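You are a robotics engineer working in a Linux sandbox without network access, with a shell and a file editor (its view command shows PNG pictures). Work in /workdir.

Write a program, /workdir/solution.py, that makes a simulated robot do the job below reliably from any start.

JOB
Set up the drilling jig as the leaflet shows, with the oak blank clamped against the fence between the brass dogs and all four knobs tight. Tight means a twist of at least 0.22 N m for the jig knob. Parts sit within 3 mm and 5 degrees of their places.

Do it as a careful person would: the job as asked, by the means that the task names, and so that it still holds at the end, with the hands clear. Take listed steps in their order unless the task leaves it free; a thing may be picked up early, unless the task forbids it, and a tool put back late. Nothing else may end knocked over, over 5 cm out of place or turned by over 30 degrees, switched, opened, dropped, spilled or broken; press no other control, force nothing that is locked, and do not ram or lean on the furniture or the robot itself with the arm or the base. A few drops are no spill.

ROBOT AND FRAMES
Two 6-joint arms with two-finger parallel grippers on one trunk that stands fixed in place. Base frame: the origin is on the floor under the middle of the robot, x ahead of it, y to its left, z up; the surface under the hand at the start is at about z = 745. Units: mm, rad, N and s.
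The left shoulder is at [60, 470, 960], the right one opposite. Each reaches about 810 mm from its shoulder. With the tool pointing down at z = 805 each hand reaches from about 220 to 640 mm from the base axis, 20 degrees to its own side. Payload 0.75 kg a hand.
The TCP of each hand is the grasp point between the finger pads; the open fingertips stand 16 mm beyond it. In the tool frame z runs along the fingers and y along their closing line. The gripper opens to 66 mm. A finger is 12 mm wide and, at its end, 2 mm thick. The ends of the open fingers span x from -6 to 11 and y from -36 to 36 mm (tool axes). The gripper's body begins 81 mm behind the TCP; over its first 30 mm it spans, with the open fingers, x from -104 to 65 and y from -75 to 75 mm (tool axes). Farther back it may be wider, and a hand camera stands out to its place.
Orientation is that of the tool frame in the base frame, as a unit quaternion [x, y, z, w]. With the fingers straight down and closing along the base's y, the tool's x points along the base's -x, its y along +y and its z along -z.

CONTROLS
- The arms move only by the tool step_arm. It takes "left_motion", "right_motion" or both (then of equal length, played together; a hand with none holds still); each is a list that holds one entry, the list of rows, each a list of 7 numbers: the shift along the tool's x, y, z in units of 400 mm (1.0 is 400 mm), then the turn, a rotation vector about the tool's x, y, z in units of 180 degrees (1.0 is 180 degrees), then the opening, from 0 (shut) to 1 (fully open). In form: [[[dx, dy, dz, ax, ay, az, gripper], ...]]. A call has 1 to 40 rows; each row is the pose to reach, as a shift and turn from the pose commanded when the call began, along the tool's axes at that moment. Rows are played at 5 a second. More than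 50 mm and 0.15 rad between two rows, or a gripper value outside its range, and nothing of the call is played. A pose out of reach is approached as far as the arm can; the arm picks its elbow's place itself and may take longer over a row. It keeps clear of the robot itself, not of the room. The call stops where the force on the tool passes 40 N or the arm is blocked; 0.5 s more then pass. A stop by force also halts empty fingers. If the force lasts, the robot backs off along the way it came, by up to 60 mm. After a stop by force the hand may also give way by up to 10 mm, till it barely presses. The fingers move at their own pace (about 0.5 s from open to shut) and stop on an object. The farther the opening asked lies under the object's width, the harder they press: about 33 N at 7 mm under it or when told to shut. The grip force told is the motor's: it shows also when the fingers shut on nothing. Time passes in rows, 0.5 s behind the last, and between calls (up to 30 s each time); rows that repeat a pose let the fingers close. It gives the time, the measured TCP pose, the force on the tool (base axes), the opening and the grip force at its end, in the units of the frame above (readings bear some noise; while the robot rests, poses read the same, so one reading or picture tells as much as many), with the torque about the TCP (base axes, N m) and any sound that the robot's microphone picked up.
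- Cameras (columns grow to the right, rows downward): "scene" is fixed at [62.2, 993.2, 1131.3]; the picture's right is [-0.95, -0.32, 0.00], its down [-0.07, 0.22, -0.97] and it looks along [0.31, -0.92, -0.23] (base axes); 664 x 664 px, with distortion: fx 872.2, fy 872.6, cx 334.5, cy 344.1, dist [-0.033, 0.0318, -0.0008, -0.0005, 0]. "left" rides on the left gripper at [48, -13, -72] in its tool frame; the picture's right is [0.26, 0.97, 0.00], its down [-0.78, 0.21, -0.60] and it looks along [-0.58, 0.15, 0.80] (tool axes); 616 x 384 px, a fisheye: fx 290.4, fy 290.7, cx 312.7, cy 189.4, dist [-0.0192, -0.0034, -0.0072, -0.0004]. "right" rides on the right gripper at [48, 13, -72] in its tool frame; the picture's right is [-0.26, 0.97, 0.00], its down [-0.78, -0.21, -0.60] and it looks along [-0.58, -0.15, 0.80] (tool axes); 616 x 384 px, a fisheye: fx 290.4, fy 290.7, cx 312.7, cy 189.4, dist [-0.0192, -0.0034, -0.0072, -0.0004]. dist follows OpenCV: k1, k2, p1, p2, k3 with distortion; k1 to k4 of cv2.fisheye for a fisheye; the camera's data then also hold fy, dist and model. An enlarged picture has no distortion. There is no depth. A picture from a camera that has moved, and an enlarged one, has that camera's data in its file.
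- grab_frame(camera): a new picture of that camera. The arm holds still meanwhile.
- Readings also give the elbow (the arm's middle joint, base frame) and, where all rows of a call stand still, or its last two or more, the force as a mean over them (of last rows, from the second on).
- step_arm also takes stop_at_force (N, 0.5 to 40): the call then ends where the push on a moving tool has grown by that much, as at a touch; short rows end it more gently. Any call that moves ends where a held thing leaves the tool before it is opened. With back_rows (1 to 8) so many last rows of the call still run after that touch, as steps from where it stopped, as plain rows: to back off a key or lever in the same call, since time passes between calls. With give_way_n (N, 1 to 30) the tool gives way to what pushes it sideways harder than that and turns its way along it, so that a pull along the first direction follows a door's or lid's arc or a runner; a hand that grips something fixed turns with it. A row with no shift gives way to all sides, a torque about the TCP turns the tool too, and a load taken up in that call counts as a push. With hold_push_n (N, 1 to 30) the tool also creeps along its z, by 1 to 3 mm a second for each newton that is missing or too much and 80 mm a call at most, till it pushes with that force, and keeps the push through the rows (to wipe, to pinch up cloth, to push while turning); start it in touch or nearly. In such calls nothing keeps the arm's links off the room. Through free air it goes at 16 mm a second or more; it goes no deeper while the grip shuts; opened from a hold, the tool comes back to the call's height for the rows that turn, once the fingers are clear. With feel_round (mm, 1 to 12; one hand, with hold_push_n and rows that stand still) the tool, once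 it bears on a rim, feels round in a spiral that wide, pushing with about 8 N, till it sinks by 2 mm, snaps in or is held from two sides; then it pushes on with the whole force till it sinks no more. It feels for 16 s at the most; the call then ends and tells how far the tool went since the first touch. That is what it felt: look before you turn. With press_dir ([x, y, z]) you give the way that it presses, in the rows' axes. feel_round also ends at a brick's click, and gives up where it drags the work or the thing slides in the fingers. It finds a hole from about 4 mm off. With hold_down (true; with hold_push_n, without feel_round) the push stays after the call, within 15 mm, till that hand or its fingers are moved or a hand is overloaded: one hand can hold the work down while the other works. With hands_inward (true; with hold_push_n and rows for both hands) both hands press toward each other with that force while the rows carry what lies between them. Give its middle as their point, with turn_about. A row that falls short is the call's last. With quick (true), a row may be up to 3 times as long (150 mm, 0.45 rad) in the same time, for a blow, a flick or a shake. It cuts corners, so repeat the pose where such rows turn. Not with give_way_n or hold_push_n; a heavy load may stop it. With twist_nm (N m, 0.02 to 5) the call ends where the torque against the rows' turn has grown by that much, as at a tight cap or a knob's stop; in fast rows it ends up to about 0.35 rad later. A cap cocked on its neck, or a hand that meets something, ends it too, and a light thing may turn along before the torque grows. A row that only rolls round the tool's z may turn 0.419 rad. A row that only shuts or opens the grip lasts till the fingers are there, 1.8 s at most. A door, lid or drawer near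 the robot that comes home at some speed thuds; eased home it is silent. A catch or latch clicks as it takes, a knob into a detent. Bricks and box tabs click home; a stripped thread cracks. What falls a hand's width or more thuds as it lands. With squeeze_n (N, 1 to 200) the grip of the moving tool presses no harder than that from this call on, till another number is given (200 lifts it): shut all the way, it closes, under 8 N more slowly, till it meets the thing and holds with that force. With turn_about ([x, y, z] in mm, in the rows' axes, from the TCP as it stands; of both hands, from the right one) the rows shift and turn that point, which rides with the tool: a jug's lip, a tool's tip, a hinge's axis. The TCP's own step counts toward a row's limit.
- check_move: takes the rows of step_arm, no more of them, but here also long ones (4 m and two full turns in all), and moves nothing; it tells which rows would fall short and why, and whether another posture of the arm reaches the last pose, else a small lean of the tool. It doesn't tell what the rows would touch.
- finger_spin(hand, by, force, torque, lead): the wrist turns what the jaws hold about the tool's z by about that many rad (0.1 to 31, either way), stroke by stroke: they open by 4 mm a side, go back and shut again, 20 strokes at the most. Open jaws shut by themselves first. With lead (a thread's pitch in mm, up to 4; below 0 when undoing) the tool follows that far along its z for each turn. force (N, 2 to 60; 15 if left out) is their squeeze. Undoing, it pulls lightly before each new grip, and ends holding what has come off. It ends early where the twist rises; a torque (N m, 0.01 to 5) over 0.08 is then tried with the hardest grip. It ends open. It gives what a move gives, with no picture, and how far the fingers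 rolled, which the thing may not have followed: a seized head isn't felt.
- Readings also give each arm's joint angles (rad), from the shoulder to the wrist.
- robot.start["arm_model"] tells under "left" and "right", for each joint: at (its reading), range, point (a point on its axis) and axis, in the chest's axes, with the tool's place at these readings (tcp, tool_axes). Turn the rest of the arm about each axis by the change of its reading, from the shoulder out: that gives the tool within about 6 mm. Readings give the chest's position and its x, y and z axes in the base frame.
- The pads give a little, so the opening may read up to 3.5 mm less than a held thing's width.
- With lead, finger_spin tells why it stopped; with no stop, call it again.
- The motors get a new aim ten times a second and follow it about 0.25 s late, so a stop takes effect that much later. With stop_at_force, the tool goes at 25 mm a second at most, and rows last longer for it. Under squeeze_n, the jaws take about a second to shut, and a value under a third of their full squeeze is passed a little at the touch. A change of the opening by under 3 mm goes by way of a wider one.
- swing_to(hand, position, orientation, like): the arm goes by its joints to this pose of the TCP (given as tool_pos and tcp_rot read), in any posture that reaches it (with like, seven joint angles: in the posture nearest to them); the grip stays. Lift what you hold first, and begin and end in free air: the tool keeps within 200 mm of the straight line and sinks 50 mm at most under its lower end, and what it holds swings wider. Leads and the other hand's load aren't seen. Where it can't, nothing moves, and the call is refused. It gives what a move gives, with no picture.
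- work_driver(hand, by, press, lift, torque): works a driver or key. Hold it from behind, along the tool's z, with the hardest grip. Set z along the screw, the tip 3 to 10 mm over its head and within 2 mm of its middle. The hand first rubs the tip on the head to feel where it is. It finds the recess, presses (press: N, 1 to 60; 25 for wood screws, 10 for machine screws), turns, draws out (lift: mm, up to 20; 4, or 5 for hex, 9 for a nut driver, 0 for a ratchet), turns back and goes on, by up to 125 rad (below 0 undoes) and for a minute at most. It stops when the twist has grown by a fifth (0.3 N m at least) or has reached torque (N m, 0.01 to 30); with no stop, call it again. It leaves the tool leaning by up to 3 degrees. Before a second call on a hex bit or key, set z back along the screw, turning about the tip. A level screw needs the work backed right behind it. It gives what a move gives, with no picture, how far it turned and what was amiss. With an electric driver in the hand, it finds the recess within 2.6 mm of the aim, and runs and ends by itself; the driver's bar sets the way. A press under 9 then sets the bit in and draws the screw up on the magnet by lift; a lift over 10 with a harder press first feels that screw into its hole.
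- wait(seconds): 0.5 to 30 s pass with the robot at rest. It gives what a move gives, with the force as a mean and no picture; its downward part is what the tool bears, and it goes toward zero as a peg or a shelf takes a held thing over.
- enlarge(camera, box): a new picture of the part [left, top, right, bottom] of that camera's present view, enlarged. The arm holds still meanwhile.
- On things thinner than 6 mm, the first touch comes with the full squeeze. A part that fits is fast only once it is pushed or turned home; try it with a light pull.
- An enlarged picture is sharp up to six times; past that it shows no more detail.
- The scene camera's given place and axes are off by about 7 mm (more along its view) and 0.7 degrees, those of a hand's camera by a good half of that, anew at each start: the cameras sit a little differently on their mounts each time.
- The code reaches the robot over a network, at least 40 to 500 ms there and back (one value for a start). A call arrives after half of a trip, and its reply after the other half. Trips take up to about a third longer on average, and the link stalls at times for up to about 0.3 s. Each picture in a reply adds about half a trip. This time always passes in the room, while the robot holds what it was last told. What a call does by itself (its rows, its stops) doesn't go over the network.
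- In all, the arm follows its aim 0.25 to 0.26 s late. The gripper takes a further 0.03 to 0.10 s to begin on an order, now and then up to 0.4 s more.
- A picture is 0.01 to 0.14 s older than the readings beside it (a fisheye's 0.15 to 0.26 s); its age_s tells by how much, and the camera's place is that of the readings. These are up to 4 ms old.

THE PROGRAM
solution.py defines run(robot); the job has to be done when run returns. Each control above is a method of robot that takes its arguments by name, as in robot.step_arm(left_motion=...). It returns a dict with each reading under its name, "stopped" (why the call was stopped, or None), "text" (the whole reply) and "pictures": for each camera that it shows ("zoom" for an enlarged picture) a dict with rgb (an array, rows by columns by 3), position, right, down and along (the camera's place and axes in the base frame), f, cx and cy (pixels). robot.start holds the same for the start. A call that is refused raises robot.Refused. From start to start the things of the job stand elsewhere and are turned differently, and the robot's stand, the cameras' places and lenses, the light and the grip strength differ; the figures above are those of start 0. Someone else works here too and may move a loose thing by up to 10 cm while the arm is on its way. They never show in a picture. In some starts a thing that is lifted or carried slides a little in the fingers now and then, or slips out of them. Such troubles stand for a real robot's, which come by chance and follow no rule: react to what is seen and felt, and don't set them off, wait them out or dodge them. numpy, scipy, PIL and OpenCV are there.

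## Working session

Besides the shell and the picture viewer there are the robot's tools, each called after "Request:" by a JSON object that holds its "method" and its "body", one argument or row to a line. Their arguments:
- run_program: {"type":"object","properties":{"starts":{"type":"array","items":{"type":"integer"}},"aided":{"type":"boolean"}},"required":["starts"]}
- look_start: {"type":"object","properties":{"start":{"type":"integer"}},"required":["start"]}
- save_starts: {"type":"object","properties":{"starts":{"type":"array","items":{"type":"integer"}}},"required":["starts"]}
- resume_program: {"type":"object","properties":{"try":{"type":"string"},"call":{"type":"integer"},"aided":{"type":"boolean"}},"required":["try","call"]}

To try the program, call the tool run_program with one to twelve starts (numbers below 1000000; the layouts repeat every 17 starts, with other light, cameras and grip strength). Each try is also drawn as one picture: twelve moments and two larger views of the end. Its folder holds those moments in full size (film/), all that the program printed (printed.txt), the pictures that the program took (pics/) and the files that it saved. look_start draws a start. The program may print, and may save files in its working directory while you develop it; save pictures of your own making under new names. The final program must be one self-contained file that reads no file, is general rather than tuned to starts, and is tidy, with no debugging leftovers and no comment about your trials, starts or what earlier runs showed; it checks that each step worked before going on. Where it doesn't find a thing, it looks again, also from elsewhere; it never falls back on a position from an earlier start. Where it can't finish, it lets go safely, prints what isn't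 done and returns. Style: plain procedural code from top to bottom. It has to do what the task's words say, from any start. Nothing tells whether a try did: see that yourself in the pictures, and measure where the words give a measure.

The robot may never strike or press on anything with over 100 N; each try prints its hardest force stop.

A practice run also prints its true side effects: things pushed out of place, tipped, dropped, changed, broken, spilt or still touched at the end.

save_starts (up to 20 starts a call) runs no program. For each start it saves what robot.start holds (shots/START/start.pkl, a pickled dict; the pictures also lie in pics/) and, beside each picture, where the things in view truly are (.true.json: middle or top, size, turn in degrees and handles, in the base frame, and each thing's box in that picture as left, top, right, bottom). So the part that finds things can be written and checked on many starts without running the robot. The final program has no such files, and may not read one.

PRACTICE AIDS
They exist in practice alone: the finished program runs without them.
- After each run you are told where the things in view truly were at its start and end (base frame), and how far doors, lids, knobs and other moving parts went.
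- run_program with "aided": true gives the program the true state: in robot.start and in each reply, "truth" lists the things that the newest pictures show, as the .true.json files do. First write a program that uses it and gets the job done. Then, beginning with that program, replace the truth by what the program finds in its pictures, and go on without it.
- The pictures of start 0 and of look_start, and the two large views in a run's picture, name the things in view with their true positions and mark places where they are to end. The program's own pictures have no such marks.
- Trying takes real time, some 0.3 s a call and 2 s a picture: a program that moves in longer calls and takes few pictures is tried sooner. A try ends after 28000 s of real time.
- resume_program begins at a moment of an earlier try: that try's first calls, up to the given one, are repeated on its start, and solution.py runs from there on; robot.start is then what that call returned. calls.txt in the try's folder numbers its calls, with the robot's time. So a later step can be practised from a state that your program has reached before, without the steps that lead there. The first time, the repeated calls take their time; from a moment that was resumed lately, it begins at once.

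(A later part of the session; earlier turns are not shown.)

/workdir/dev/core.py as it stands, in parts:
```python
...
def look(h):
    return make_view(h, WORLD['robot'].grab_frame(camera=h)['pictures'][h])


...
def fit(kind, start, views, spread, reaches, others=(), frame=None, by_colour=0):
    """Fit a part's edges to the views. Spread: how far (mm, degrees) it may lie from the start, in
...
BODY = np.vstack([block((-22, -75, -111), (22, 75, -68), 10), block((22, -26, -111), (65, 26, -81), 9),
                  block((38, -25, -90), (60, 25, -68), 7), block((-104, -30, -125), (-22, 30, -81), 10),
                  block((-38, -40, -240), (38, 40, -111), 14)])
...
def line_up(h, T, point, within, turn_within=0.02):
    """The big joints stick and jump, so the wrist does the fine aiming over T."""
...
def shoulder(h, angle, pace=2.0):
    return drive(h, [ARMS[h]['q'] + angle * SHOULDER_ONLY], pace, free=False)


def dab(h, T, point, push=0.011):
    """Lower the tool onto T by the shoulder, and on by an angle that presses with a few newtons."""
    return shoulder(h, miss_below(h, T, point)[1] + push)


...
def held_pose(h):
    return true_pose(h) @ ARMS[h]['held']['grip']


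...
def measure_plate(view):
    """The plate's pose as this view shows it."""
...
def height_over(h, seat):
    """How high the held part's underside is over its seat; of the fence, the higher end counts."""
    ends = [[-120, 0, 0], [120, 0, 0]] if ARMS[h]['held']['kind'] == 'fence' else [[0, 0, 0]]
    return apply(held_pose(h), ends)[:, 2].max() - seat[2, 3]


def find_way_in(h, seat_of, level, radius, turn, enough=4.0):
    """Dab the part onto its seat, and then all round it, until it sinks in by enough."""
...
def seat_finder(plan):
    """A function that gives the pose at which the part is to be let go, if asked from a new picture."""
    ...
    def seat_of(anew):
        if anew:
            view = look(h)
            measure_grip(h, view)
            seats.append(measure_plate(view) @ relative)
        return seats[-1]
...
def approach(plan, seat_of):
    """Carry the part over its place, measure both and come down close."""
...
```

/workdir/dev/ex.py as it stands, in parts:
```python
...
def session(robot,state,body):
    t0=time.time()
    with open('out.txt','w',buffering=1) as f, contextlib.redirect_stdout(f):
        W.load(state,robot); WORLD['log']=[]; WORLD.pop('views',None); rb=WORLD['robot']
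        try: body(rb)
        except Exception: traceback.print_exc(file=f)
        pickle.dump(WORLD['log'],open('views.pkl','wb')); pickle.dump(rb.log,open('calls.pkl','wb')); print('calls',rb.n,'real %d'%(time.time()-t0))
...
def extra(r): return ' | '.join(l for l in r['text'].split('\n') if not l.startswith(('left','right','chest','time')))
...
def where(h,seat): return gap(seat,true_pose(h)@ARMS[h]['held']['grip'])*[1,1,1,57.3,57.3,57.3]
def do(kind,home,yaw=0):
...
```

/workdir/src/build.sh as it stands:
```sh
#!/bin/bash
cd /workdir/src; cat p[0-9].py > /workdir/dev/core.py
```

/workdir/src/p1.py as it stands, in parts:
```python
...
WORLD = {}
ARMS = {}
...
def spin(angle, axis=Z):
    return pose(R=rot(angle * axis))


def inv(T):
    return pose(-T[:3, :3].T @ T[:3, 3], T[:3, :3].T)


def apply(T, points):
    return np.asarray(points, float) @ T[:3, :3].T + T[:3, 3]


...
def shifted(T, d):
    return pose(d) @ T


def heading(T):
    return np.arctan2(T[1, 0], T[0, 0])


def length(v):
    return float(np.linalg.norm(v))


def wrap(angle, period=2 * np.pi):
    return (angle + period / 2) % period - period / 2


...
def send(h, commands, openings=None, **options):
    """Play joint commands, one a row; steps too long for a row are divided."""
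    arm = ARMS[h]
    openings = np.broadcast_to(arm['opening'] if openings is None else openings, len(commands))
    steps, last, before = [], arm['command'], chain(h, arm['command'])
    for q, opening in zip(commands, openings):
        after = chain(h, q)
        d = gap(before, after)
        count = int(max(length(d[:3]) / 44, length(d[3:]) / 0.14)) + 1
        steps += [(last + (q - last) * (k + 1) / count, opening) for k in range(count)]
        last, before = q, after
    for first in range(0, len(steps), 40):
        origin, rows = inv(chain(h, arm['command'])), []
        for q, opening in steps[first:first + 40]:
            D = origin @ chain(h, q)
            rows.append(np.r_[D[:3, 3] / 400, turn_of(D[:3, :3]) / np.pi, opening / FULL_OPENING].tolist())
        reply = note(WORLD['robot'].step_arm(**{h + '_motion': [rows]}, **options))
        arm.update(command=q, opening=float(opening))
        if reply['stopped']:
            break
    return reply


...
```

```bash
cd /workdir; cat src/p5.py src/p8.py dev/ex.py dev/wrap.py
```

```text
# ---------------------------------------------------------------- choosing grasps

# width between the pads; heights of the fingertips and of the pads' contact in the
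# part's frame; places along the part
HOLDS = {
    'insert': dict(width=50, depths=[(10, 14)], along=[0]),
    'fence': dict(width=28, depths=[(12, 24), (20, 28)], along=[0, 15, 30]),
    'blank': dict(width=50, depths=[(7, 12.5)], along=[0, 15, 30]),
    'arm': dict(width=24, depths=[(2.5, 8), (6.5, 10.5)], along=[-12, -30, 10, 30]),
    'dog': dict(width=19, depths=[(23, 31)], along=[0]),
    'post': dict(width=16, depths=[(21, 28)], along=[0]),
    'washer': dict(width=24, depths=[(-3, 1)], along=[0]),
    'knob': dict(width=41, depths=[(9, 17)], along=[0]),
}
TILTS = (0, 8, 15, 22, 30, 37, 45, -10, -20, -30, -45)
MARGINS = {10: 0.0, 6: 0.5, 3: 1.5, 1: 3.5}
EASY = 4.4


def grasp_at(along, yaw, tilt, tip, contact):
    """The tool's pose in a part's frame, with the lowest corner of the fingertips at the height tip."""
    corner = 5.2 * abs(np.sin(tilt))
    back = max((contact - tip - corner) / np.cos(tilt), 1.5)
    height = tip + corner + back * np.cos(tilt)
    return hand_pose([along, 0, height], yaw, tilt) @ pose([-2.6, 0, back - 16])


def grasps(kind):
    """Ways to hold a part: a cost, the tool's pose in the part's frame, the width between the
    pads and whether the hold is exact enough to put the part in."""
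    hold, options = HOLDS[kind], []
    _, _, half_x, half_y, _, top = SHAPES[kind]['solids'][-1]
    for k, (tip, contact) in enumerate(hold['depths']):
        for n, along in enumerate(hold['along']):
            for yaw in (0, np.pi) if kind == 'arm' else (0,):
                for tilt in TILTS:
                    G = grasp_at(along if kind == 'arm' else -along * np.sign(tilt), yaw, tilt * DEG, tip, contact)
                    body = apply(G, BODY)
                    over = (np.abs(body[:, 0]) < half_x + 8) & (np.abs(body[:, 1]) < (half_y or half_x) + 8)
                    if (tilt or not along or kind == 'arm') and not np.any(over & (body[:, 2] < top + 7)):
                        cost = 0.8 * k + (0.4 if kind == 'arm' else 1.0) * n + (abs(tilt) / 18) ** 1.5 + (tilt < 0) * 0.3
                        options.append(dict(cost=cost, pose=G, width=hold['width'], exact=True))
    if kind in ('dog', 'post'):
        options += [dict(cost=2.0, pose=hand_pose([0, 0, 22], 0, tilt * DEG) @ pose([-2.6, 0, -11]), width=hold['width'], exact=False)
                    for tilt in (-110, -90, -70, 70, 90, 110)]
    if kind in ('arm', 'blank', 'insert', 'fence'):
        for roll in np.array([-90, -35, -15, 15, 35, 90]) * DEG:
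            for along, yaw, tilt in [(a, y, t) for a in (0, -30, 30)[:1 + 2 * (kind == 'arm')] for y in (0, np.pi) for t in (0, 0.35, -0.35)]:
                depth = 3 - half_y / 2 if abs(roll) > 1 else 3 + abs(roll) * 3
                G = pose([along, 0, top / 2], rot(roll * X)) @ hand_pose([0, 0, 0], yaw, tilt) @ pose([-2.6, 0, depth - 16])
                options.append(dict(cost=3.0 + abs(along) / 30 + abs(tilt), pose=G, exact=False,
                                    width=2 * half_y * np.cos(roll) + top * abs(np.sin(roll))))
    return options


GRASPS = {kind: grasps(kind) for kind in HOLDS}


def variants(kind, T):
    """The poses that look the same as T."""
    period = SHAPES[kind]['period']
    if not period:
        level = np.cross(T[:3, 2], Z)
        if length(level) > 0.3:
            T = T @ spin(np.arctan2(-level @ T[:3, 0], level @ T[:3, 1]))
        period = np.pi / 12
    return [T @ spin(k * period) for k in range(round(2 * np.pi / period))]


def clearance_maps(items):
    heights = height_map(items)
    return {margin: widened(heights, margin) for margin in MARGINS}


def crowding(maps, T, opening):
    """A cost for how near the hand at T comes to its surroundings; infinite where it does not fit."""
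    room = headroom(maps[6], apply(T, BODY))
    if room < 4:
        return np.inf
    tips = apply(T, fingers(opening))
    for margin, cost in MARGINS.items():
        if headroom(maps[margin], tips) > 0.5:
            return cost + max(0, 14 - room) / 8
    return np.inf


def strain(h, T):
    """A cost for the arm's posture at T; infinite where it does not reach with some play."""
    q = joints_for(h, T, 0.03) if T[2, 2] < -0.55 and abs(T[2, 1]) < 0.68 else None
    if q is None or joints_for(h, shifted(T, 45 * Z)) is None:
        return np.inf
    return 3 * max(0, 0.85 - q[2]) + 4 * abs(T[2, 1]) + 0.15 * abs(q[5]) + 2 * max(0, abs(q[5]) - 2.7) + 0.3 * abs(q[3])


def holds_at(kind, T, maps, keys=None, fitness=strain):
    """For each hand and grasp that works on a part at T, the cost and the look-alike pose to use."""
    options, alike = {}, variants(kind, T)
    for h, k in keys or [(h, k) for h in ARMS for k in range(len(GRASPS[kind]))]:
        grasp, best = GRASPS[kind][k], np.inf
        for cost, V in sorted(((fitness(h, V @ grasp['pose']), V) for V in alike), key=lambda option: option[0]):
            if cost >= best:
                break
            cost += crowding(maps, V @ grasp['pose'], grasp['width'] + 4)
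            if cost < best:
                best, options[h, k] = cost, (cost, V)
    return options


def carry_plan(part, sources, targets):
    """The cheapest grasp that works at both ends of a carry."""
    plans = [dict(cost=GRASPS[part['kind']][k]['cost'] + cost + targets[h, k][0] + 1.5 * part.get('failed', []).count((h, k)),
                  part=part, hand=h, key=(h, k), grasp=GRASPS[part['kind']][k], source=source, target=targets[h, k][1])
             for (h, k), (cost, source) in sources.items() if (h, k) in targets]
    return min(plans, key=lambda plan: plan['cost'], default=dict(cost=np.inf))


def free_spots(kind, rest, maps, count):
    """Places on the mat or the plate with room for a part that rests so, spread evenly."""
    low, high = WORLD['mat']
    footing = apply(rest, part_points(kind))[::3] * [1, 1, 0]
    period = np.pi * 2 if rest[2, 2] < 0.5 else min(SHAPES[kind]['period'], np.pi) * bool(SHAPES[kind]['solids'][0][3])
    places = [[x, y, MAT] for x in np.arange(low[0] + 25, high[0] - 24, 15) for y in np.arange(low[1] + 25, high[1] - 24, 15)]
    if kind == 'insert':
        places += list(apply(WORLD['plate']['pose'], [[-68, 0, 30], [-62, -112, 30], [-62, 112, 30]]))
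    spots = []
    for place in places:
        for yaw in np.arange(0, period + 0.01, np.pi / 6):
            T = pose(place, rot(yaw * Z))
            points = apply(T, footing)
            if headroom(maps[10], points) > -1 and np.all(points[:, :2] > low + 4) and np.all(points[:, :2] < high - 4):
                spots.append(T)
    chosen, apart = [], np.full(len(spots), np.inf)
    turns = 2 * np.pi / (period or 1)
    marks = np.array([[*T[:3, 3] * [1, 1, 9], 70 * np.cos(turns * heading(T)), 70 * np.sin(turns * heading(T))] for T in spots])
    for _ in range(min(count, len(spots))):
        chosen.append(int(apart.argmax()))
        apart = np.minimum(apart, np.linalg.norm(marks - marks[chosen[-1]], axis=1))
    return [spots[k] for k in chosen]


def leaning(kind, roll):
    """A bar's pose on one long edge, from which it falls flat when let go."""
    half_y = SHAPES[kind]['solids'][0][3]
    return pose([0, np.sign(roll) * half_y * (np.cos(roll) - 1), half_y * abs(np.sin(roll))], rot(roll * X))


def staging_plan(part, sources, targets, maps):
    """Set a part down where it can be taken anew: by the other hand, or the right way up."""
    kind, plans = part['kind'], []
    rolls = (0,) if any(GRASPS[kind][k]['exact'] for _, k in sources) or not SHAPES[kind]['solids'][0][3] else (0, 25, -25, 50, -50)
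    for spot in free_spots(kind, pose(), maps, 60):
        onward = carry_plan(dict(kind=kind), holds_at(kind, spot, maps, list(targets)), targets)['cost']
        for roll in rolls if onward < np.inf else ():
            first = carry_plan(part, sources, holds_at(kind, spot @ leaning(kind, roll * DEG), maps, list(sources)))
            plans.append(dict(first, cost=0.6 * first['cost'] + onward + 2, lands=spot))
    if kind in ('dog', 'post') and abs(part['pose'][2, 2]) < 0.5 and all(plan['cost'] > 14 for plan in plans):
        rest = rests(kind)[1][0]
        for spot in free_spots(kind, rest, maps, 60):
            there = holds_at(kind, spot @ rest, maps)
            onward = carry_plan(dict(kind=kind), there, holds_at(kind, spot, maps, list(there)))['cost'] if there else np.inf
            first = carry_plan(part, sources, there)
            plans.append(dict(first, cost=0.6 * first['cost'] + onward + 6, lands=spot @ rest))
    return min(plans, key=lambda plan: plan['cost'], default=dict(cost=np.inf))


def plan_for(part, goal, fitness=strain):
    """Carry a part to its goal with one grasp if that is easy, or else by way of another place."""
    kind, maps = part['kind'], clearance_maps(things(part))
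    exact = [(h, k) for h in ARMS for k, grasp in enumerate(GRASPS[kind]) if grasp['exact']]
    sources, targets = holds_at(kind, part['pose'], maps), holds_at(kind, goal, maps, exact, fitness)
    best = carry_plan(part, sources, targets)
    if best['cost'] > EASY and kind != 'washer' and sources and targets:
        staged = staging_plan(part, sources, targets, maps)
        if staged['cost'] + 2 * part.get('staged', 0) < best['cost']:
            return staged
    return best


# ---------------------------------------------------------------- the job

def survey_views():
    centre = WORLD['plate']['pose'][:2, 3]
    views = []
    for offset in ((70, 300), (-70, 300), (-200, 300), (-200, 70), (-200, -100), (-190, -340), (-50, -380), (90, -340)):
        target = np.r_[centre + offset, MAT]
        views.append(inspect(nearer_hand(target), target, 290))
    return [view for view in views if view]


def get_bearings(robot):
    """Find the plate, calibrate both arms on it and find the loose parts."""
    begin(robot)
    views = [make_view(h, robot.start['pictures'][h]) for h in ARMS]
    found = search_plate(views[1])
    WORLD['plate'] = dict(kind='plate', pose=found['pose'])
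    add_sighting(views[1], found)
    solve_errors()
    WORLD['mat'] = WORLD['plate']['pose'][:2, 3] + [-50, 0] + np.array([-MAT_HALF, MAT_HALF])
    for h, arm in ARMS.items():
        resync(h, arm['command'])
    views = calibrate('right', 9) + calibrate('left', 8)
    around = survey_views()
    for view in views + around:
        aim_view(view)
    for h in ARMS:
        learn_tint(h, [view for view in views + around if view['hand'] == h])
    measure_mat(around)
    low, high = WORLD['mat'] + [[-90], [90]]
    for kind, count in STOCK.items():
        PARTS.extend(dict(kind=kind, pose=found['pose']) for found in search(kind, around, low, high, things(), count))
    add_strips()
    WORLD['views'] = views + around
import io, contextlib, time, pickle, traceback
from core import *
import core, wrap as W
np.set_printoptions(suppress=True,linewidth=220,precision=1)
def session(robot,state,body):
    t0=time.time()
    with open('out.txt','w',buffering=1) as f, contextlib.redirect_stdout(f):
        W.load(state,robot); WORLD['log']=[]; WORLD.pop('views',None); rb=WORLD['robot']
        try: body(rb)
        except Exception: traceback.print_exc(file=f)
        pickle.dump(WORLD['log'],open('views.pkl','wb')); pickle.dump(rb.log,open('calls.pkl','wb')); print('calls',rb.n,'real %d'%(time.time()-t0))
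def keep(name):
    L=WORLD.pop('log'); W.save(name); WORLD['log']=L; print('saved',name,WORLD['robot'].n)
def of(kind): return [p for p in PARTS if p['kind']==kind]
def extra(r): return ' | '.join(l for l in r['text'].split('\n') if not l.startswith(('left','right','chest','time')))
def still(h,n,**kw):
    return note(WORLD['robot'].step_arm(**{h+'_motion':[[[0,0,0,0,0,0,ARMS[h]['opening']/66]]*n]},**kw))
def hover(plan,rel,depth):
    h=plan['hand']; part=plan['part']; rel=inv(WORLD['plate']['pose'])@plan['target']
    travel(h,shifted(plan['target']@inv(part['grip']),(depth+28)*Z)); v=look(h); measure_grip(h,v)
    return measure_plate([v])@rel
def where(h,seat): return gap(seat,true_pose(h)@ARMS[h]['held']['grip'])*[1,1,1,57.3,57.3,57.3]
def do(kind,home,yaw=0):
    home=pose(home,rot(yaw*DEG*Z)); P=WORLD['plate']['pose']; t0=WORLD['robot'].n
    for attempt in range(4):
        goal=WORLD['plate']['pose']@shifted(home,FITS[kind]['free'])
        plans=[plan_for(p,goal) for p in sorted([p for p in of(kind) if p.get('home') is None and not p.get('lost') and p['pose'] is not None],key=lambda p:length(p['pose'][:3,3]-goal[:3,3]))[:2]]
        plan=min(plans,key=lambda p:p['cost'],default=dict(cost=np.inf))
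        print('==',kind,home[:3,3],'cost %.1f'%plan['cost'],'lands' in plan,'call',WORLD['robot'].n)
        if plan['cost']==np.inf: return None
        h,part=plan['hand'],plan['part']
        if not pick(plan):
            print('PICK FAILED'); ARMS[h]['held']=None; continue
        if 'lands' in plan: set_down(plan); continue
        if kind=='knob': return plan
        if not put_in(plan):
            print('PUT FAILED'); let_go(h); return None
        part['home']=min(variants(kind,home),key=lambda V:length(gap(WORLD['plate']['pose']@V,part['pose'])[3:]))
        if kind=='blank': part['home']=shifted(part['home'],[-20,0,0])
        check_home(h,part,part['home']); return plan
import pickle, time, numpy as np
class Proxy:
    "counts calls and keeps a log for development"
    def __init__(s,robot,n=0): s.r=robot; s.start=robot.start; s.Refused=robot.Refused; s.n=n; s.log=[]; s.truth=None
    def __getattr__(s,name):
        f=getattr(s.r,name)
        def g(**kw):
            import core
            t=time.time(); r=f(**kw); s.n+=1
            if r.get('truth'): s.truth=r['truth']
            s.log.append(dict(before={h:a['command'].copy() for h,a in core.ARMS.items()},kw=kw,n=s.n,name=name,dt=time.time()-t,rows=len((kw.get('left_motion') or kw.get('right_motion') or [[]])[0]),r={k:v for k,v in r.items() if k not in('pictures',)}))
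            if r.get('stopped'): print('#',s.n,'STOPPED',r['stopped'])
            return r
        return g
def save(name):
    import core
    rb=core.WORLD.pop('robot'); pickle.dump((rb.n,core.WORLD,core.ARMS,core.PARTS),open(name+'.pkl','wb')); core.WORLD['robot']=rb
def load(path,robot=None):
    import core
    n,W,A,P=pickle.load(open(path,'rb'))
    core.WORLD.clear(); core.WORLD.update(W); core.ARMS.clear(); core.ARMS.update(A); core.PARTS[:]=P
    if robot is not None: core.WORLD['robot']=Proxy(robot,n); core.note(robot.start)
    return n
```

```bash
cd /workdir; cat src/p6.py; cat solution.py; cat dev/show.py dev/calls.py dev/dv.py
```

```text
# ---------------------------------------------------------------- handling

SHOULDER_ONLY = np.eye(6)[1]


def line_to(h, T):
    """Joint targets along the straight line to a pose near by."""
    start = true_pose(h)
    d = gap(start, T)
    count = int(length(d[:3]) / 15 + length(d[3:]) / 0.15) + 1
    poses = [pose(start[:3, 3] + d[:3] * s, rot(d[3:] * s) @ start[:3, :3]) for s in np.arange(1, count + 1) / count]
    return [q for q in (joints_near(h, P) for P in poses) if q is not None] or [ARMS[h]['q']]


def move_to(h, T, pace, **options):
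    return not drive(h, line_to(h, T), pace, **options)['stopped']


def lever(h, point):
    """How a point of the tool moves, and how the tool turns, with each joint."""
    T, J = chain(h, ARMS[h]['q'], True)
    return np.vstack([J[:3] + np.cross(J[3:].T, T[:3, :3] @ point).T, J[3:]])


def miss_below(h, T, point):
    """By how much a point would miss its place in T if the shoulder alone lowered it, and that shoulder angle."""
    now, arc = true_pose(h), lever(h, point)[:, 1]
    miss = np.r_[apply(T, point) - apply(now, point), gap(now, T)[3:]]
    return miss - arc * miss[2] / arc[2], miss[2] / arc[2]


def wrist_step(h, point, miss):
    L, weight = lever(h, point), np.array([1, 1, 0, 15, 15, 80])
    L = L - np.outer(L[:, 1], L[2]) / L[2, 1]
    return np.r_[0, 0, 0, np.linalg.lstsq(L[:, 3:] * weight[:, None], miss * weight, rcond=None)[0]]


def poise(h, T, point, height, pace):
    """Go to where the shoulder alone would lower the tool by height onto T."""
    q = joints_near(h, T)
    if q is not None:
        move_to(h, true_pose(h, q + SHOULDER_ONLY * height / lever(h, point)[2, 1]), pace)


def line_up(h, T, point, within, turn_within=0.02):
    """The big joints stick and jump, so the wrist does the fine aiming over T."""
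    for _ in range(4):
        miss, fall = miss_below(h, T, point)
        if length(miss[:2]) > 3.5 or length(miss[3:5]) > 0.03 or fall < 0.003:
            poise(h, T, point, 12, 4.0)
            poise(h, T, point, 6, 2.0)
        elif length(miss[:2]) > within or abs(miss[5]) > turn_within:
            drive(h, [ARMS[h]['q'] + wrist_step(h, point, miss)], 1.0)
        else:
            break


def shoulder(h, angle, pace=2.0):
    return drive(h, [ARMS[h]['q'] + angle * SHOULDER_ONLY], pace, free=False)


def dab(h, T, point, push=0.011):
    """Lower the tool onto T by the shoulder, and on by an angle that presses with a few newtons."""
    return shoulder(h, miss_below(h, T, point)[1] + push)


def stir(h, T, point, radius, turn, phase):
    """Keep pressing and rub the point round its place in T."""
    arm, miss = ARMS[h], miss_below(h, T, point)[0]
    ring = [np.r_[radius * size * rot((phase + k * 1.1) * Z) @ X, 0, 0, turn * np.sin(1.9 * k + phase)]
            for k, size in enumerate([0.4, 0.6, 0.8, 1, 1, 1, 1, 1, 0.7, 0.5, 0])]
    commands = np.array(lead(h, arm['q'], [arm['q'] + wrist_step(h, point, miss + step) for step in ring], 9.0)[0])
    commands[:, 1] = arm['command'][1] + 0.002
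    return send(h, commands)


def set_fingers(h, opening, rows=4, **options):
    arm = ARMS[h]
    send(h, [arm['q'] + arm['lag'][:, 0]] * rows, float(np.clip(opening, 0, FULL_OPENING)), **options)
    return arm['width']


def holding(h):
    arm = ARMS[h]
    return -5 < arm['width'] - arm['held']['width'] < 3.5


def held_pose(h):
    return true_pose(h) @ ARMS[h]['held']['grip']


def widest_opening(part, T, width):
    """Share the free room round the part between the inside and the outside of the fingers."""
    heights = height_map(things(part))
    for extra in (14, 11, 8, 6):
        if headroom(widened(heights, extra // 2 - 1), apply(T, fingers(width + extra))) > 0.5:
            return min(width + extra, FULL_OPENING)
    return width + 4


def pick(plan):
    """Look at the part once more from close by, grasp it and lift it clear."""
    part, h, G, width = plan['part'], plan['hand'], plan['grasp']['pose'], plan['grasp']['width']
    kind, arm = part['kind'], ARMS[h]
    if not travel(h, shifted(plan['source'] @ G, 48 * Z), FULL_OPENING):
        return False
    view = look(h)
    spread = (4, 4, 1, 1, 1, 4 if SHAPES[kind]['period'] or abs(part['pose'][2, 2]) < 0.5 else 0.01)
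    found = fit(kind, plan['source'], [view], spread, (10, 7, 4, 3, 2, 2), things(part), by_colour=2)
    WORLD['log'].append(('pick', view, kind, found))
    print('pick', kind, h, 'tilt %.0f' % np.degrees(np.arccos(-(plan['source'] @ G)[2, 2])), gap(plan['source'], found['pose'])[:3], 'match %.2f seen %.2f fill %.2f' % (found['match'], found['seen'], filled(kind, found['pose'], [view], things(part))))
    if found['match'] < 0.45 or filled(kind, found['pose'], [view], things(part)) < 0.3:
        part['lost'] = True
        return False
    part['pose'] = found['pose']
    T = part['pose'] @ G
    move_to(h, shifted(T, 22 * Z), 13.0, opening=widest_opening(part, T, width))
    poise(h, T, 10 * Z, 6, 4.0)
    line_up(h, T, 10 * Z, 1.0, 0.03)
    for _ in range(2):
        if miss_below(h, T, 10 * Z)[1] > 0.002:
            dab(h, T, 10 * Z, 0.0)
    miss = apply(T, 10 * Z) - apply(true_pose(h), 10 * Z)
    set_fingers(h, 0, 5)
    part.update(grip=inv(true_pose(h)) @ part['pose'], width=width, last=part['pose'], pose=None)
    part['grip'][1, 3] -= apply(part['grip'], apply(G, 12 * Z))[1]
    arm['held'] = part
    print('  miss', miss, 'width', arm['width'])
    move_to(h, shifted(true_pose(h), 30 * Z), 10.0, free=False)
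    return holding(h)


def let_go(h, spare=4.0):
    """Open the fingers a little and draw them out."""
    part = ARMS[h]['held']
    part['pose'] = held_pose(h)
    ARMS[h]['held'] = None
    set_fingers(h, part['width'] + spare)
    T = true_pose(h)
    back = Z - T[:3, 2]
    move_to(h, shifted(T, back / length(back) * 22), 7.0, free=False)
    move_to(h, shifted(T, back / length(back) * 22 + 26 * Z), 13.0, opening=FULL_OPENING)


def measure_grip(h, view):
    """Correct where the held part sits in the fingers from a picture of it."""
    part = ARMS[h]['held']
    kind, start = part['kind'], view['tool'] @ part['grip']
    found = fit(kind, start, [view], (2, 0.7, 1.5, 1.5, 3, 1.5), (8, 6, 4, 3, 2, 2), frame=view['tool'])
    WORLD['log'].append(('grip', view, kind, found))
    grip = inv(view['tool']) @ found['pose']
    print('  grip', gap(part['grip'], grip) * [1, 1, 1, 57, 57, 57], 'match %.2f seen %.2f' % (found['match'], found['seen']), np.sqrt(np.diag(found['covariance'])) * [1, 1, 1, 57, 57, 57])
    part['grip'] = grip
    return found


def move_plate(T):
    """Note the plate's new place, and with it that of all that is on it."""
    plate = WORLD['plate']
    plate['pose'] = pose([*T[:2, 3], MAT], rot(heading(T) * Z))
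    for part in PARTS:
        if part.get('home') is not None:
            part['pose'] = plate['pose'] @ part['home']


def measure_plate(view):
    """The plate's pose as this view shows it."""
    plate = WORLD['plate']
    others = things(plate) + [(arm['held']['kind'], held_pose(h)) for h, arm in ARMS.items() if arm['held']]
    found = fit('plate', plate['pose'], [view], (1.3, 1.3, 0.8, 0.2, 0.2, 0.5), (8, 5, 3, 2, 2), others)
    WORLD['log'].append(('plate', view, 'plate', found))
    print('  plate', gap(plate['pose'], found['pose']) * [1, 1, 1, 57, 57, 57], 'match %.2f good %d' % (found['match'], found['good']), np.sqrt(np.diag(found['covariance']))[:3])
    move_plate(found['pose'])
    return found['pose']


def set_down(plan):
    """Stand the held part on a free spot."""
    h, part = plan['hand'], plan['part']
    travel(h, shifted(plan['target'] @ inv(part['grip']), 25 * Z))
    measure_grip(h, look(h))
    T = plan['target'] @ inv(part['grip'])
    poise(h, T, part['grip'][:3, 3], 6, 5.0)
    dab(h, T, part['grip'][:3, 3], 0.005)
    print('  set down', gap(plan['target'], held_pose(h)) * [1, 1, 1, 57, 57, 57])
    let_go(h, 8.0)
    part['pose'] = pose([*part['pose'][:2, 3], plan['lands'][2, 3]], plan['lands'][:3, :3])
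    part['staged'] = part.get('staged', 0) + 1


# ---------------------------------------------------------------- putting parts in

# free: where the part is let go, from its home; stages: how far above that it meets an edge,
# and how widely it is stirred and turned there to find its way in
FITS = {
    'insert': dict(free=(0, 0, 9), stages=[(9, 1.2, 0.012)]),
    'fence': dict(free=(0, 0, 0), stages=[(49, 1.0, 0.008)]),
    'blank': dict(free=(-20, 0, 8), stages=[(12, 1.2, 0.01)]),
    'arm': dict(free=(0, 0, 0), stages=[(27, 1.3, 0), (9, 0, 0.035)]),
    'dog': dict(free=(0, 0, 0), stages=[(20, 1.3, 0)]),
    'post': dict(free=(0, 0, 0), stages=[(18, 1.3, 0)]),
    'washer': dict(free=(0, 0, 4.5), stages=[(8.5, 1.2, 0)]),
    'knob': dict(free=(0, 0, 11), stages=[(0, 1.2, 0)]),
}


def height_over(h, seat):
    """How high the held part's underside is over its seat; of the fence, the higher end counts."""
    ends = [[-120, 0, 0], [120, 0, 0]] if ARMS[h]['held']['kind'] == 'fence' else [[0, 0, 0]]
    return apply(held_pose(h), ends)[:, 2].max() - seat[2, 3]


def find_way_in(h, seat_of, level, radius, turn, enough=4.0):
    """Dab the part onto its seat, and then all round it, until it sinks in by enough."""
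    part, seat = ARMS[h]['held'], seat_of(False)
    for attempt in range(12):
        if attempt:
            shoulder(h, -0.015, 3.0)
        if attempt % 2 == 1:
            seat = seat_of(True)
        if not holding(h):
            return False
        wide, phase = np.sqrt(max(attempt - 1, 0)) * 0.6, 2.4 * attempt
        aim = seat @ pose(wide * radius * rot(phase * Z) @ X, rot(wide * turn * np.sin(1.7 * phase) * Z))
        T, foot = shifted(aim @ inv(part['grip']), level * Z), part['grip'][:3, 3]
        line_up(h, T, foot, 0.5, turn / 2 or 0.03)
        before = miss_below(h, T, foot)[0]
        r = dab(h, T, foot)
        print('  dab', attempt, 'aim', gap(seat, aim)[[0, 1, 5]] * [1, 1, 57], 'poised', -before[[0, 1, 3, 4, 5]] * [1, 1, 57, 57, 57], 'landed', (gap(seat, held_pose(h)) - level * np.r_[Z, 0, 0, 0]) * [1, 1, 1, 57, 57, 57], 'F', r[h + '_ft_force'][2])
        if height_over(h, seat) > level - enough:
            r = stir(h, T, foot, radius, turn, phase)
            print('    stirred', (gap(seat, held_pose(h)) - level * np.r_[Z, 0, 0, 0]) * [1, 1, 1, 57, 57, 57], 'F', r[h + '_ft_force'][2])
        if height_over(h, seat) < level - enough:
            return True
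    return False


def sink(h, seat, level):
    """Lower the part, which has found its way in, to a height over its seat; says how far it stays above that."""
    part = ARMS[h]['held']
    for attempt in range(3):
        now, foot = held_pose(h), part['grip'][:3, 3]
        T = pose([*(now[:2, 3] + seat[:2, 3]) / 2, seat[2, 3] + level], seat[:3, :3]) @ inv(part['grip'])
        if attempt:
            stir(h, true_pose(h), foot, 0.8, 0, attempt)
        move_to(h, shifted(T, -1.5 * Z * (level == 0)), 3.5, free=False)
        print('  sink', (gap(seat, held_pose(h)) - level * np.r_[Z, 0, 0, 0]) * [1, 1, 1, 57, 57, 57], 'F', WORLD['robot'].log[-1]['r'][h + '_ft_force'])
        if height_over(h, seat) < level + 3.5:
            break
    return height_over(h, seat) - level


def seat_finder(plan):
    """A function that gives the pose at which the part is to be let go, if asked from a new picture."""
    h, relative, seats = plan['hand'], inv(WORLD['plate']['pose']) @ plan['target'], []

    def seat_of(anew):
        if anew:
            view = look(h)
            measure_grip(h, view)
            seats.append(measure_plate(view) @ relative)
        return seats[-1]
    return seat_of


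def approach(plan, seat_of):
    """Carry the part over its place, measure both and come down close."""
    h, part = plan['hand'], plan['part']
    level = FITS[part['kind']]['stages'][0][0]
    travel(h, shifted(plan['target'] @ inv(part['grip']), (level + 22) * Z))
    if holding(h):
        poise(h, shifted(seat_of(True) @ inv(part['grip']), level * Z), part['grip'][:3, 3], 6, 3.5)
    return holding(h)


def put_in(plan):
    h, stages, seat_of = plan['hand'], FITS[plan['part']['kind']]['stages'], seat_finder(plan)
    if not approach(plan, seat_of):
        return False
    for k, stage in enumerate(stages):
        if not find_way_in(h, seat_of, *stage):
            return False
        sink(h, seat_of(False), stages[k + 1][0] + 6 if k + 1 < len(stages) else 0)
    let_go(h)
    return True


def check_home(h, part, home):
    """Look at a part that was put in; returns how far it lies from its home, in the plate's axes."""
    view = look(h)
    kind = part['kind']
    plate = measure_plate(view)
    start = min(variants(kind, plate @ home), key=lambda V: length(gap(V, part['pose'])[3:]))
    fits = [fit(kind, shifted(start, rise * Z), [view], (0.7, 0.7, 3, 2, 2, 2), (8, 5, 3, 2, 2), things(part), plate) for rise in (0, 5, 10)]
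    found = max(fits, key=lambda f: f['match'])
    WORLD['log'].append(('home', view, kind, found))
    d = gap(inv(plate) @ start, inv(plate) @ found['pose'])
    print('  home', d * [1, 1, 1, 57, 57, 57], 'match %.2f seen %.2f' % (found['match'], found['seen']))
    return d
import sys; sys.path.insert(0,'/workdir/dev')
from ex import *
np.set_printoptions(precision=1)
def body(rb):
    do('fence',(70,0,30),90); do('washer',(70,-120,66))
    plan=do('knob',(70,-120,68)); h=plan['hand']; part=plan['part']; seat_of=seat_finder(plan)
    approach(plan,seat_of); seat=seat_of(False); foot=part['grip'][:3,3]
    T=shifted(seat@inv(part['grip']),3.2*X); line_up(h,T,foot,1); r=dab(h,T,foot); top=height_over(h,seat); print('top',where(h,seat),r[h+'_ft_force']); shoulder(h,-.015,3)
    if not find_way_in(h,seat_of,top,1.2,0,2.2): return
    seat=seat_of(False)
    def turn(a,pace=.14):
        push=ARMS[h]['command'][1]-ARMS[h]['q'][1]-ARMS[h]['lag'][1,0]
        K=held_pose(h); n=int(abs(a)/pace)+1; Q=[joints_near(h,K@spin(-a*(k+1)/n)@inv(part['grip'])) for k in range(n)]
        C=np.array(lead(h,ARMS[h]['q'],Q,50)[0]); C[:,1]=np.array(Q)[:,1]+ARMS[h]['lag'][1].sum()+.008
        r=send(h,list(C)+[C[-1]]); print('turn',a,where(h,seat),r[h+'_torque'],r[h+'_ft_force'],'lag6 %.3f'%(C[-1]-ARMS[h]['q'])[5],extra(r))
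        return length(where(h,seat)[:2])<3.5
    for a in (.3,.5,.5,.7):
        if not turn(a): return
    r=shoulder(h,-.012); print('pull',where(h,seat),r[h+'_ft_force'],extra(r))
    if where(h,seat)[2]>top: return
    shoulder(h,.001)
    for k in range(7):
        r=note(rb.finger_spin(hand=h,by=12.5,force=12,lead=1.25,torque=.07)); print('spin',where(h,seat),r['time_s'],extra(r))
        v=look(h); f=fit('knob',pose(apply(seat,[0,0,0])*[1,1,0]+held_pose(h)[2,3]*Z,held_pose(h)[:3,:3]),[v],(1,1,3,1,1,30),(10,7,4,3,2,2)); WORLD['log'].append(('spin',v,'knob',f)); print('  seen',gap(seat,f['pose'])*[1,1,1,57,57,57],f['match'])
        if r['stopped']: break
def run(robot): session(robot,'/workdir/dev/det0.pkl',body)
from dv import *
import sys
run=sys.argv[1]; L=pickle.load(open(f'../runs/{run}/views.pkl','rb'))
if len(sys.argv)<3: print(' '.join(f'{i}:{t}-{k[:3]}' for i,(t,v,k,f) in enumerate(L))); sys.exit()
ims=[]; full='full' in sys.argv
for a in sys.argv[2:]:
    if a=='full': continue
    t,v,k,f=L[int(a)]
    im=overlay(big(v,1.25 if full else 1),v,k,f['pose']) if full or k=='plate' else crop(v,[(k,f['pose'])],middle_of(k,f['pose']),96,2)
    im=np.ascontiguousarray(im); cv2.putText(im,f'{a} {t} {k}',(4,14),0,.5,(255,255,0),1); ims.append(im)
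sheet(ims,2 if full else 4 if max(i.shape[1] for i in ims)<400 else 2)
from dv import *
import sys
from scipy.spatial.transform import Rotation as Ro
np.set_printoptions(precision=1)
C=pickle.load(open(f'../runs/{sys.argv[1]}/calls.pkl','rb')); a,b=int(sys.argv[2]),int(sys.argv[3])
for i,c in enumerate(C):
    if a<=c['n']<=b and 'time_s' in c['r']:
        h='left' if 'left_motion' in c['kw'] or c['kw'].get('hand')=='left' else 'right'; r=c['r']
        cmd=C[i+1]['before'][h] if i+1<len(C) else np.zeros(6); q=np.array(r[h+'_joint angles'])[JOINTS]*SIGN[h]
        print(c['n'],h[0],c['rows'],'%.1f'%r['time_s'],np.array(r[h+'_tool_pos']),'F',np.array(r[h+'_ft_force']),'lag',np.round((cmd-q)*1000).astype(int),'w',r[h+'_gripper_width'],r['stopped'] or '',r.get('sound',''))
import pickle,json,glob,numpy as np,cv2,time
from PIL import Image
import core; from core import *
np.set_printoptions(suppress=True,linewidth=200,precision=2)
def truth(st):
    seen={}
    for f in glob.glob(f'/workdir/shots/{st%17}/pics/*.true.json'):
        d=json.load(open(f)); L=d if isinstance(d,list) else d.get('things',d)
        for t in L: seen[(t['name'],tuple(t['centre']))]=t
    return list(seen.values())
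def big(view,scale=2): return cv2.resize(view['rgb'],None,fx=scale,fy=scale,interpolation=cv2.INTER_CUBIC)
def dots(im,view,P,col=(0,255,0)):
    scale=im.shape[1]/616
    for u,v in (project(view,P)+.5)*scale-.5:
        if abs(u)<9000 and abs(v)<9000: cv2.circle(im,(int(round(u)),int(round(v))),1 if scale>2.5 else 0,col,-1)
    return im
def overlay(im,view,kind,T,col=(0,255,0)):
    rows,_=outline(kind,apply(inv(T),view['camera'][:3,3])); return dots(im,view,apply(T,rows[:,:3]),col)
def crop(view,things,centre,half=60,scale=4):
    im=big(view,scale)
    for k,(kind,T) in enumerate(things): overlay(im,view,kind,T,[(0,255,0),(255,0,255),(0,255,255)][k%3])
    u,v=project(view,np.array(centre,float)); u=int(np.clip(u,half,616-half)); v=int(np.clip(v,half,384-half))
    return im[(v-half)*scale:(v+half)*scale,(u-half)*scale:(u+half)*scale]
def sheet(ims,cols,name='a'):
    H=max(i.shape[0] for i in ims);W=max(i.shape[1] for i in ims)
    ims=[np.pad(i,((0,H-i.shape[0]),(0,W-i.shape[1]),(0,0))) for i in ims]; ims+=[ims[0]*0]*(-len(ims)%cols)
    Image.fromarray(np.vstack([np.hstack(ims[i:i+cols]) for i in range(0,len(ims),cols)])).save(f'/workdir/v/{name}.png')
class Fake:
    def __init__(s,start): s.start=start
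KIND={'square insert':'insert','cherry fence':'fence','oak blank':'blank','brass dog':'dog','blue heel post':'post','red clamp arm':'arm','wide washer':'washer','jig knob':'knob'}
def tparts(st):
    "truth carried into my frame by way of the plate"
    L=truth(st); pl=[x for x in L if 'plate' in x['name']][0]
    M=WORLD['plate']['pose']@inv(pose([*pl['centre'][:2],756],rot((pl['yaw']+90)*DEG*Z)))
    return [(KIND[t['name']],apply(M,t['centre']),t) for t in L if t['name'] in KIND]
```

```bash
cd /workdir; python - <<'E'
import re
s=open('src/p1.py').read()
s=s.replace("""        count = int(max(length(d[:3]) / 44, length(d[3:]) / 0.14)) + 1
        steps""","""        rolls_only = np.abs(q - last)[:5].max() < 1e-9
        count = int(max(length(d[:3]) / 44, length(d[3:]) / (0.4 if rolls_only else 0.14))) + 1
        steps""")
open('src/p1.py','w').write(s)
s=open('src/p5.py').read()
s=s.replace("""                    body = apply(G, BODY)
""","""                    if kind == 'knob' and not tilt:
                        G[:2, 3] = 0
                    body = apply(G, BODY)
""")
open('src/p5.py','w').write(s)
E
src/build.sh
cat > solution.py <<'E'
import sys; sys.path.insert(0,'/workdir/dev')
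from ex import *
np.set_printoptions(precision=2)
def body(rb):
    do('fence',(70,0,30),90); do('washer',(70,-120,66))
    plan=do('knob',(70,-120,68)); h=plan['hand']; part=plan['part']; seat_of=seat_finder(plan); arm=ARMS[h]
    approach(plan,seat_of); seat=seat_of(False); foot=part['grip'][:3,3]
    T=shifted(seat@inv(part['grip']),3.2*X); line_up(h,T,foot,1); r=dab(h,T,foot); top=height_over(h,seat); print('top',where(h,seat),r[h+'_ft_force']); shoulder(h,-.015,3)
    if not find_way_in(h,seat_of,top,1.2,0,2.2): return
    seat=seat_of(False); E=np.eye(6)
    def rep(t,r): print(t,where(h,seat)[[0,1,2,5]],'tq',r[h+'_torque'][2],'F',r[h+'_ft_force'],'lag6 %.3f'%(arm['command']-arm['q'])[5],'q6 %.2f'%arm['q'][5],'w',arm['width'],r[h+'_finger_force'],'t',r['time_s'],extra(r))
    def roll(a,step=.39,opening=None,**kw):
        n=int(abs(a)/step)+1; c=arm['command'].copy()
        return send(h,[c+E[5]*a*(k+1)/n for k in range(n)]+[c+E[5]*a],opening,**kw)
    for a in (.15,.2,.3,.4,.5,.5):
        rep('turn %.2f'%a,roll(a,.14))
        z=where(h,seat)[2]; r=shoulder(h,-.012); rep(' pull',r)
        if where(h,seat)[2]<z+2: break
        rep(' push',shoulder(h,(where(h,seat)[2]-z)/500+.011))
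    rep('relax',shoulder(h,.001))
    rep('turn',roll(2.8-arm['q'][5]))
    def see():
        v=look(h); P=measure_plate(v); f=max((fit('knob',held_pose(h)@spin(a),[v],(1,1,3,1,1,30),(10,7,4,3,2,2)) for a in (0,.35,-.35)),key=lambda f:f['match']); WORLD['log'].append(('spin',v,'knob',f)); d=inv(P)@f['pose']; print('  seen',d[:3,3],'%.1f'%np.degrees(wrap(heading(d),np.pi/3)),'%.2f'%f['match'],'plate %.2f'%np.degrees(heading(P)))
    for k in range(10):
        c=arm['command'].copy(); send(h,[c]*4,56); rep('back',roll(-5*np.pi/3)); see()
        c=arm['command'].copy(); rep('shut',send(h,[c]*6,0,squeeze_n=8))
        for j in range(2):
            r=roll(2.5*np.pi/3); rep('stroke %d'%k,r)
            if abs(r[h+'_torque'][2])>.22: break
        else: continue
        break
    for sq in (8,14,22,200):
        c=arm['command'].copy(); send(h,[c]*4,56); rep('back',roll(-np.pi/3)); see()
        c=arm['command'].copy(); rep('shut %d'%sq,send(h,[c]*6,0,squeeze_n=sq))
        for a in (.02,.02,.03,.05,.08,.1,.1,.15):
            rep('  t',roll(a,.05))
    c=arm['command'].copy(); send(h,[c]*4,56); see()
def run(robot): session(robot,'/workdir/dev/det0.pkl',body)
E
```

```text
(no output)
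```

Request:
{"method": "resume_program", "body": {
  "try": "012_start0",
  "call": 55
}}

```text
start 0: the program ran to its end; ended at 403 s after 160 calls; force stops 0; side effects: none; picture: runs/020_start0/film.png
truly, at the start (base frame, mm): drilling jig plate middle [470.0, -170.0, 796.0], turned -90.0 degrees; square insert middle [450.0, 50.0, 765.0], turned -90.0 degrees; cherry fence middle [320.0, -170.0, 774.0], turned -90.0 degrees; oak blank middle [535.0, -450.0, 765.0], turned -90.0 degrees; brass dog middle [535.0, 40.0, 776.0], turned -90.0 degrees; blue heel post middle [388.0, 193.0, 778.0], turned 73.0 degrees; red clamp arm middle [410.0, -458.0, 763.0], turned 90.0 degrees; brass dog middle [535.0, 100.0, 776.0], turned -90.0 degrees; blue heel post middle [528.0, 165.0, 778.0], turned 71.0 degrees; red clamp arm middle [367.0, -590.0, 752.0], turned -90.0 degrees; wide washer middle [358.0, 40.0, 765.0], turned -90.0 degrees; wide washer middle [358.0, -380.0, 765.0], turned -90.0 degrees; wide washer middle [302.0, 40.0, 765.0], turned -90.0 degrees; wide washer middle [302.0, -380.0, 765.0], turned -90.0 degrees; jig knob middle [315.0, 110.0, 767.0], turned -90.0 degrees; jig knob middle [315.0, -450.0, 767.0], turned -90.0 degrees
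truly, at the end (base frame, mm): drilling jig plate middle [469.0, -173.0, 796.0], turned -91.0 degrees; square insert middle [450.0, 50.0, 765.0], turned -90.0 degrees; cherry fence middle [539.0, -174.0, 804.0], turned -91.0 degrees; oak blank middle [535.0, -450.0, 765.0], turned -90.0 degrees; brass dog middle [535.0, 40.0, 776.0], turned -90.0 degrees; blue heel post middle [388.0, 193.0, 778.0], turned 73.0 degrees; red clamp arm middle [410.0, -458.0, 763.0], turned 90.0 degrees; brass dog middle [535.0, 100.0, 776.0], turned -90.0 degrees; blue heel post middle [528.0, 165.0, 778.0], turned 71.0 degrees; red clamp arm middle [367.0, -590.0, 752.0], turned -90.0 degrees; wide washer middle [358.0, 40.0, 765.0], turned -90.0 degrees; wide washer middle [302.0, 40.0, 765.0], turned -90.0 degrees; wide washer middle [302.0, -380.0, 765.0], turned -90.0 degrees; jig knob middle [315.0, 110.0, 767.0], turned -90.0 degrees; jig knob middle [537.0, -294.0, 835.0], turned -133.0 degrees; jig knob middle [330.0, 192.0, 767.0], turned -173.0 degrees
```

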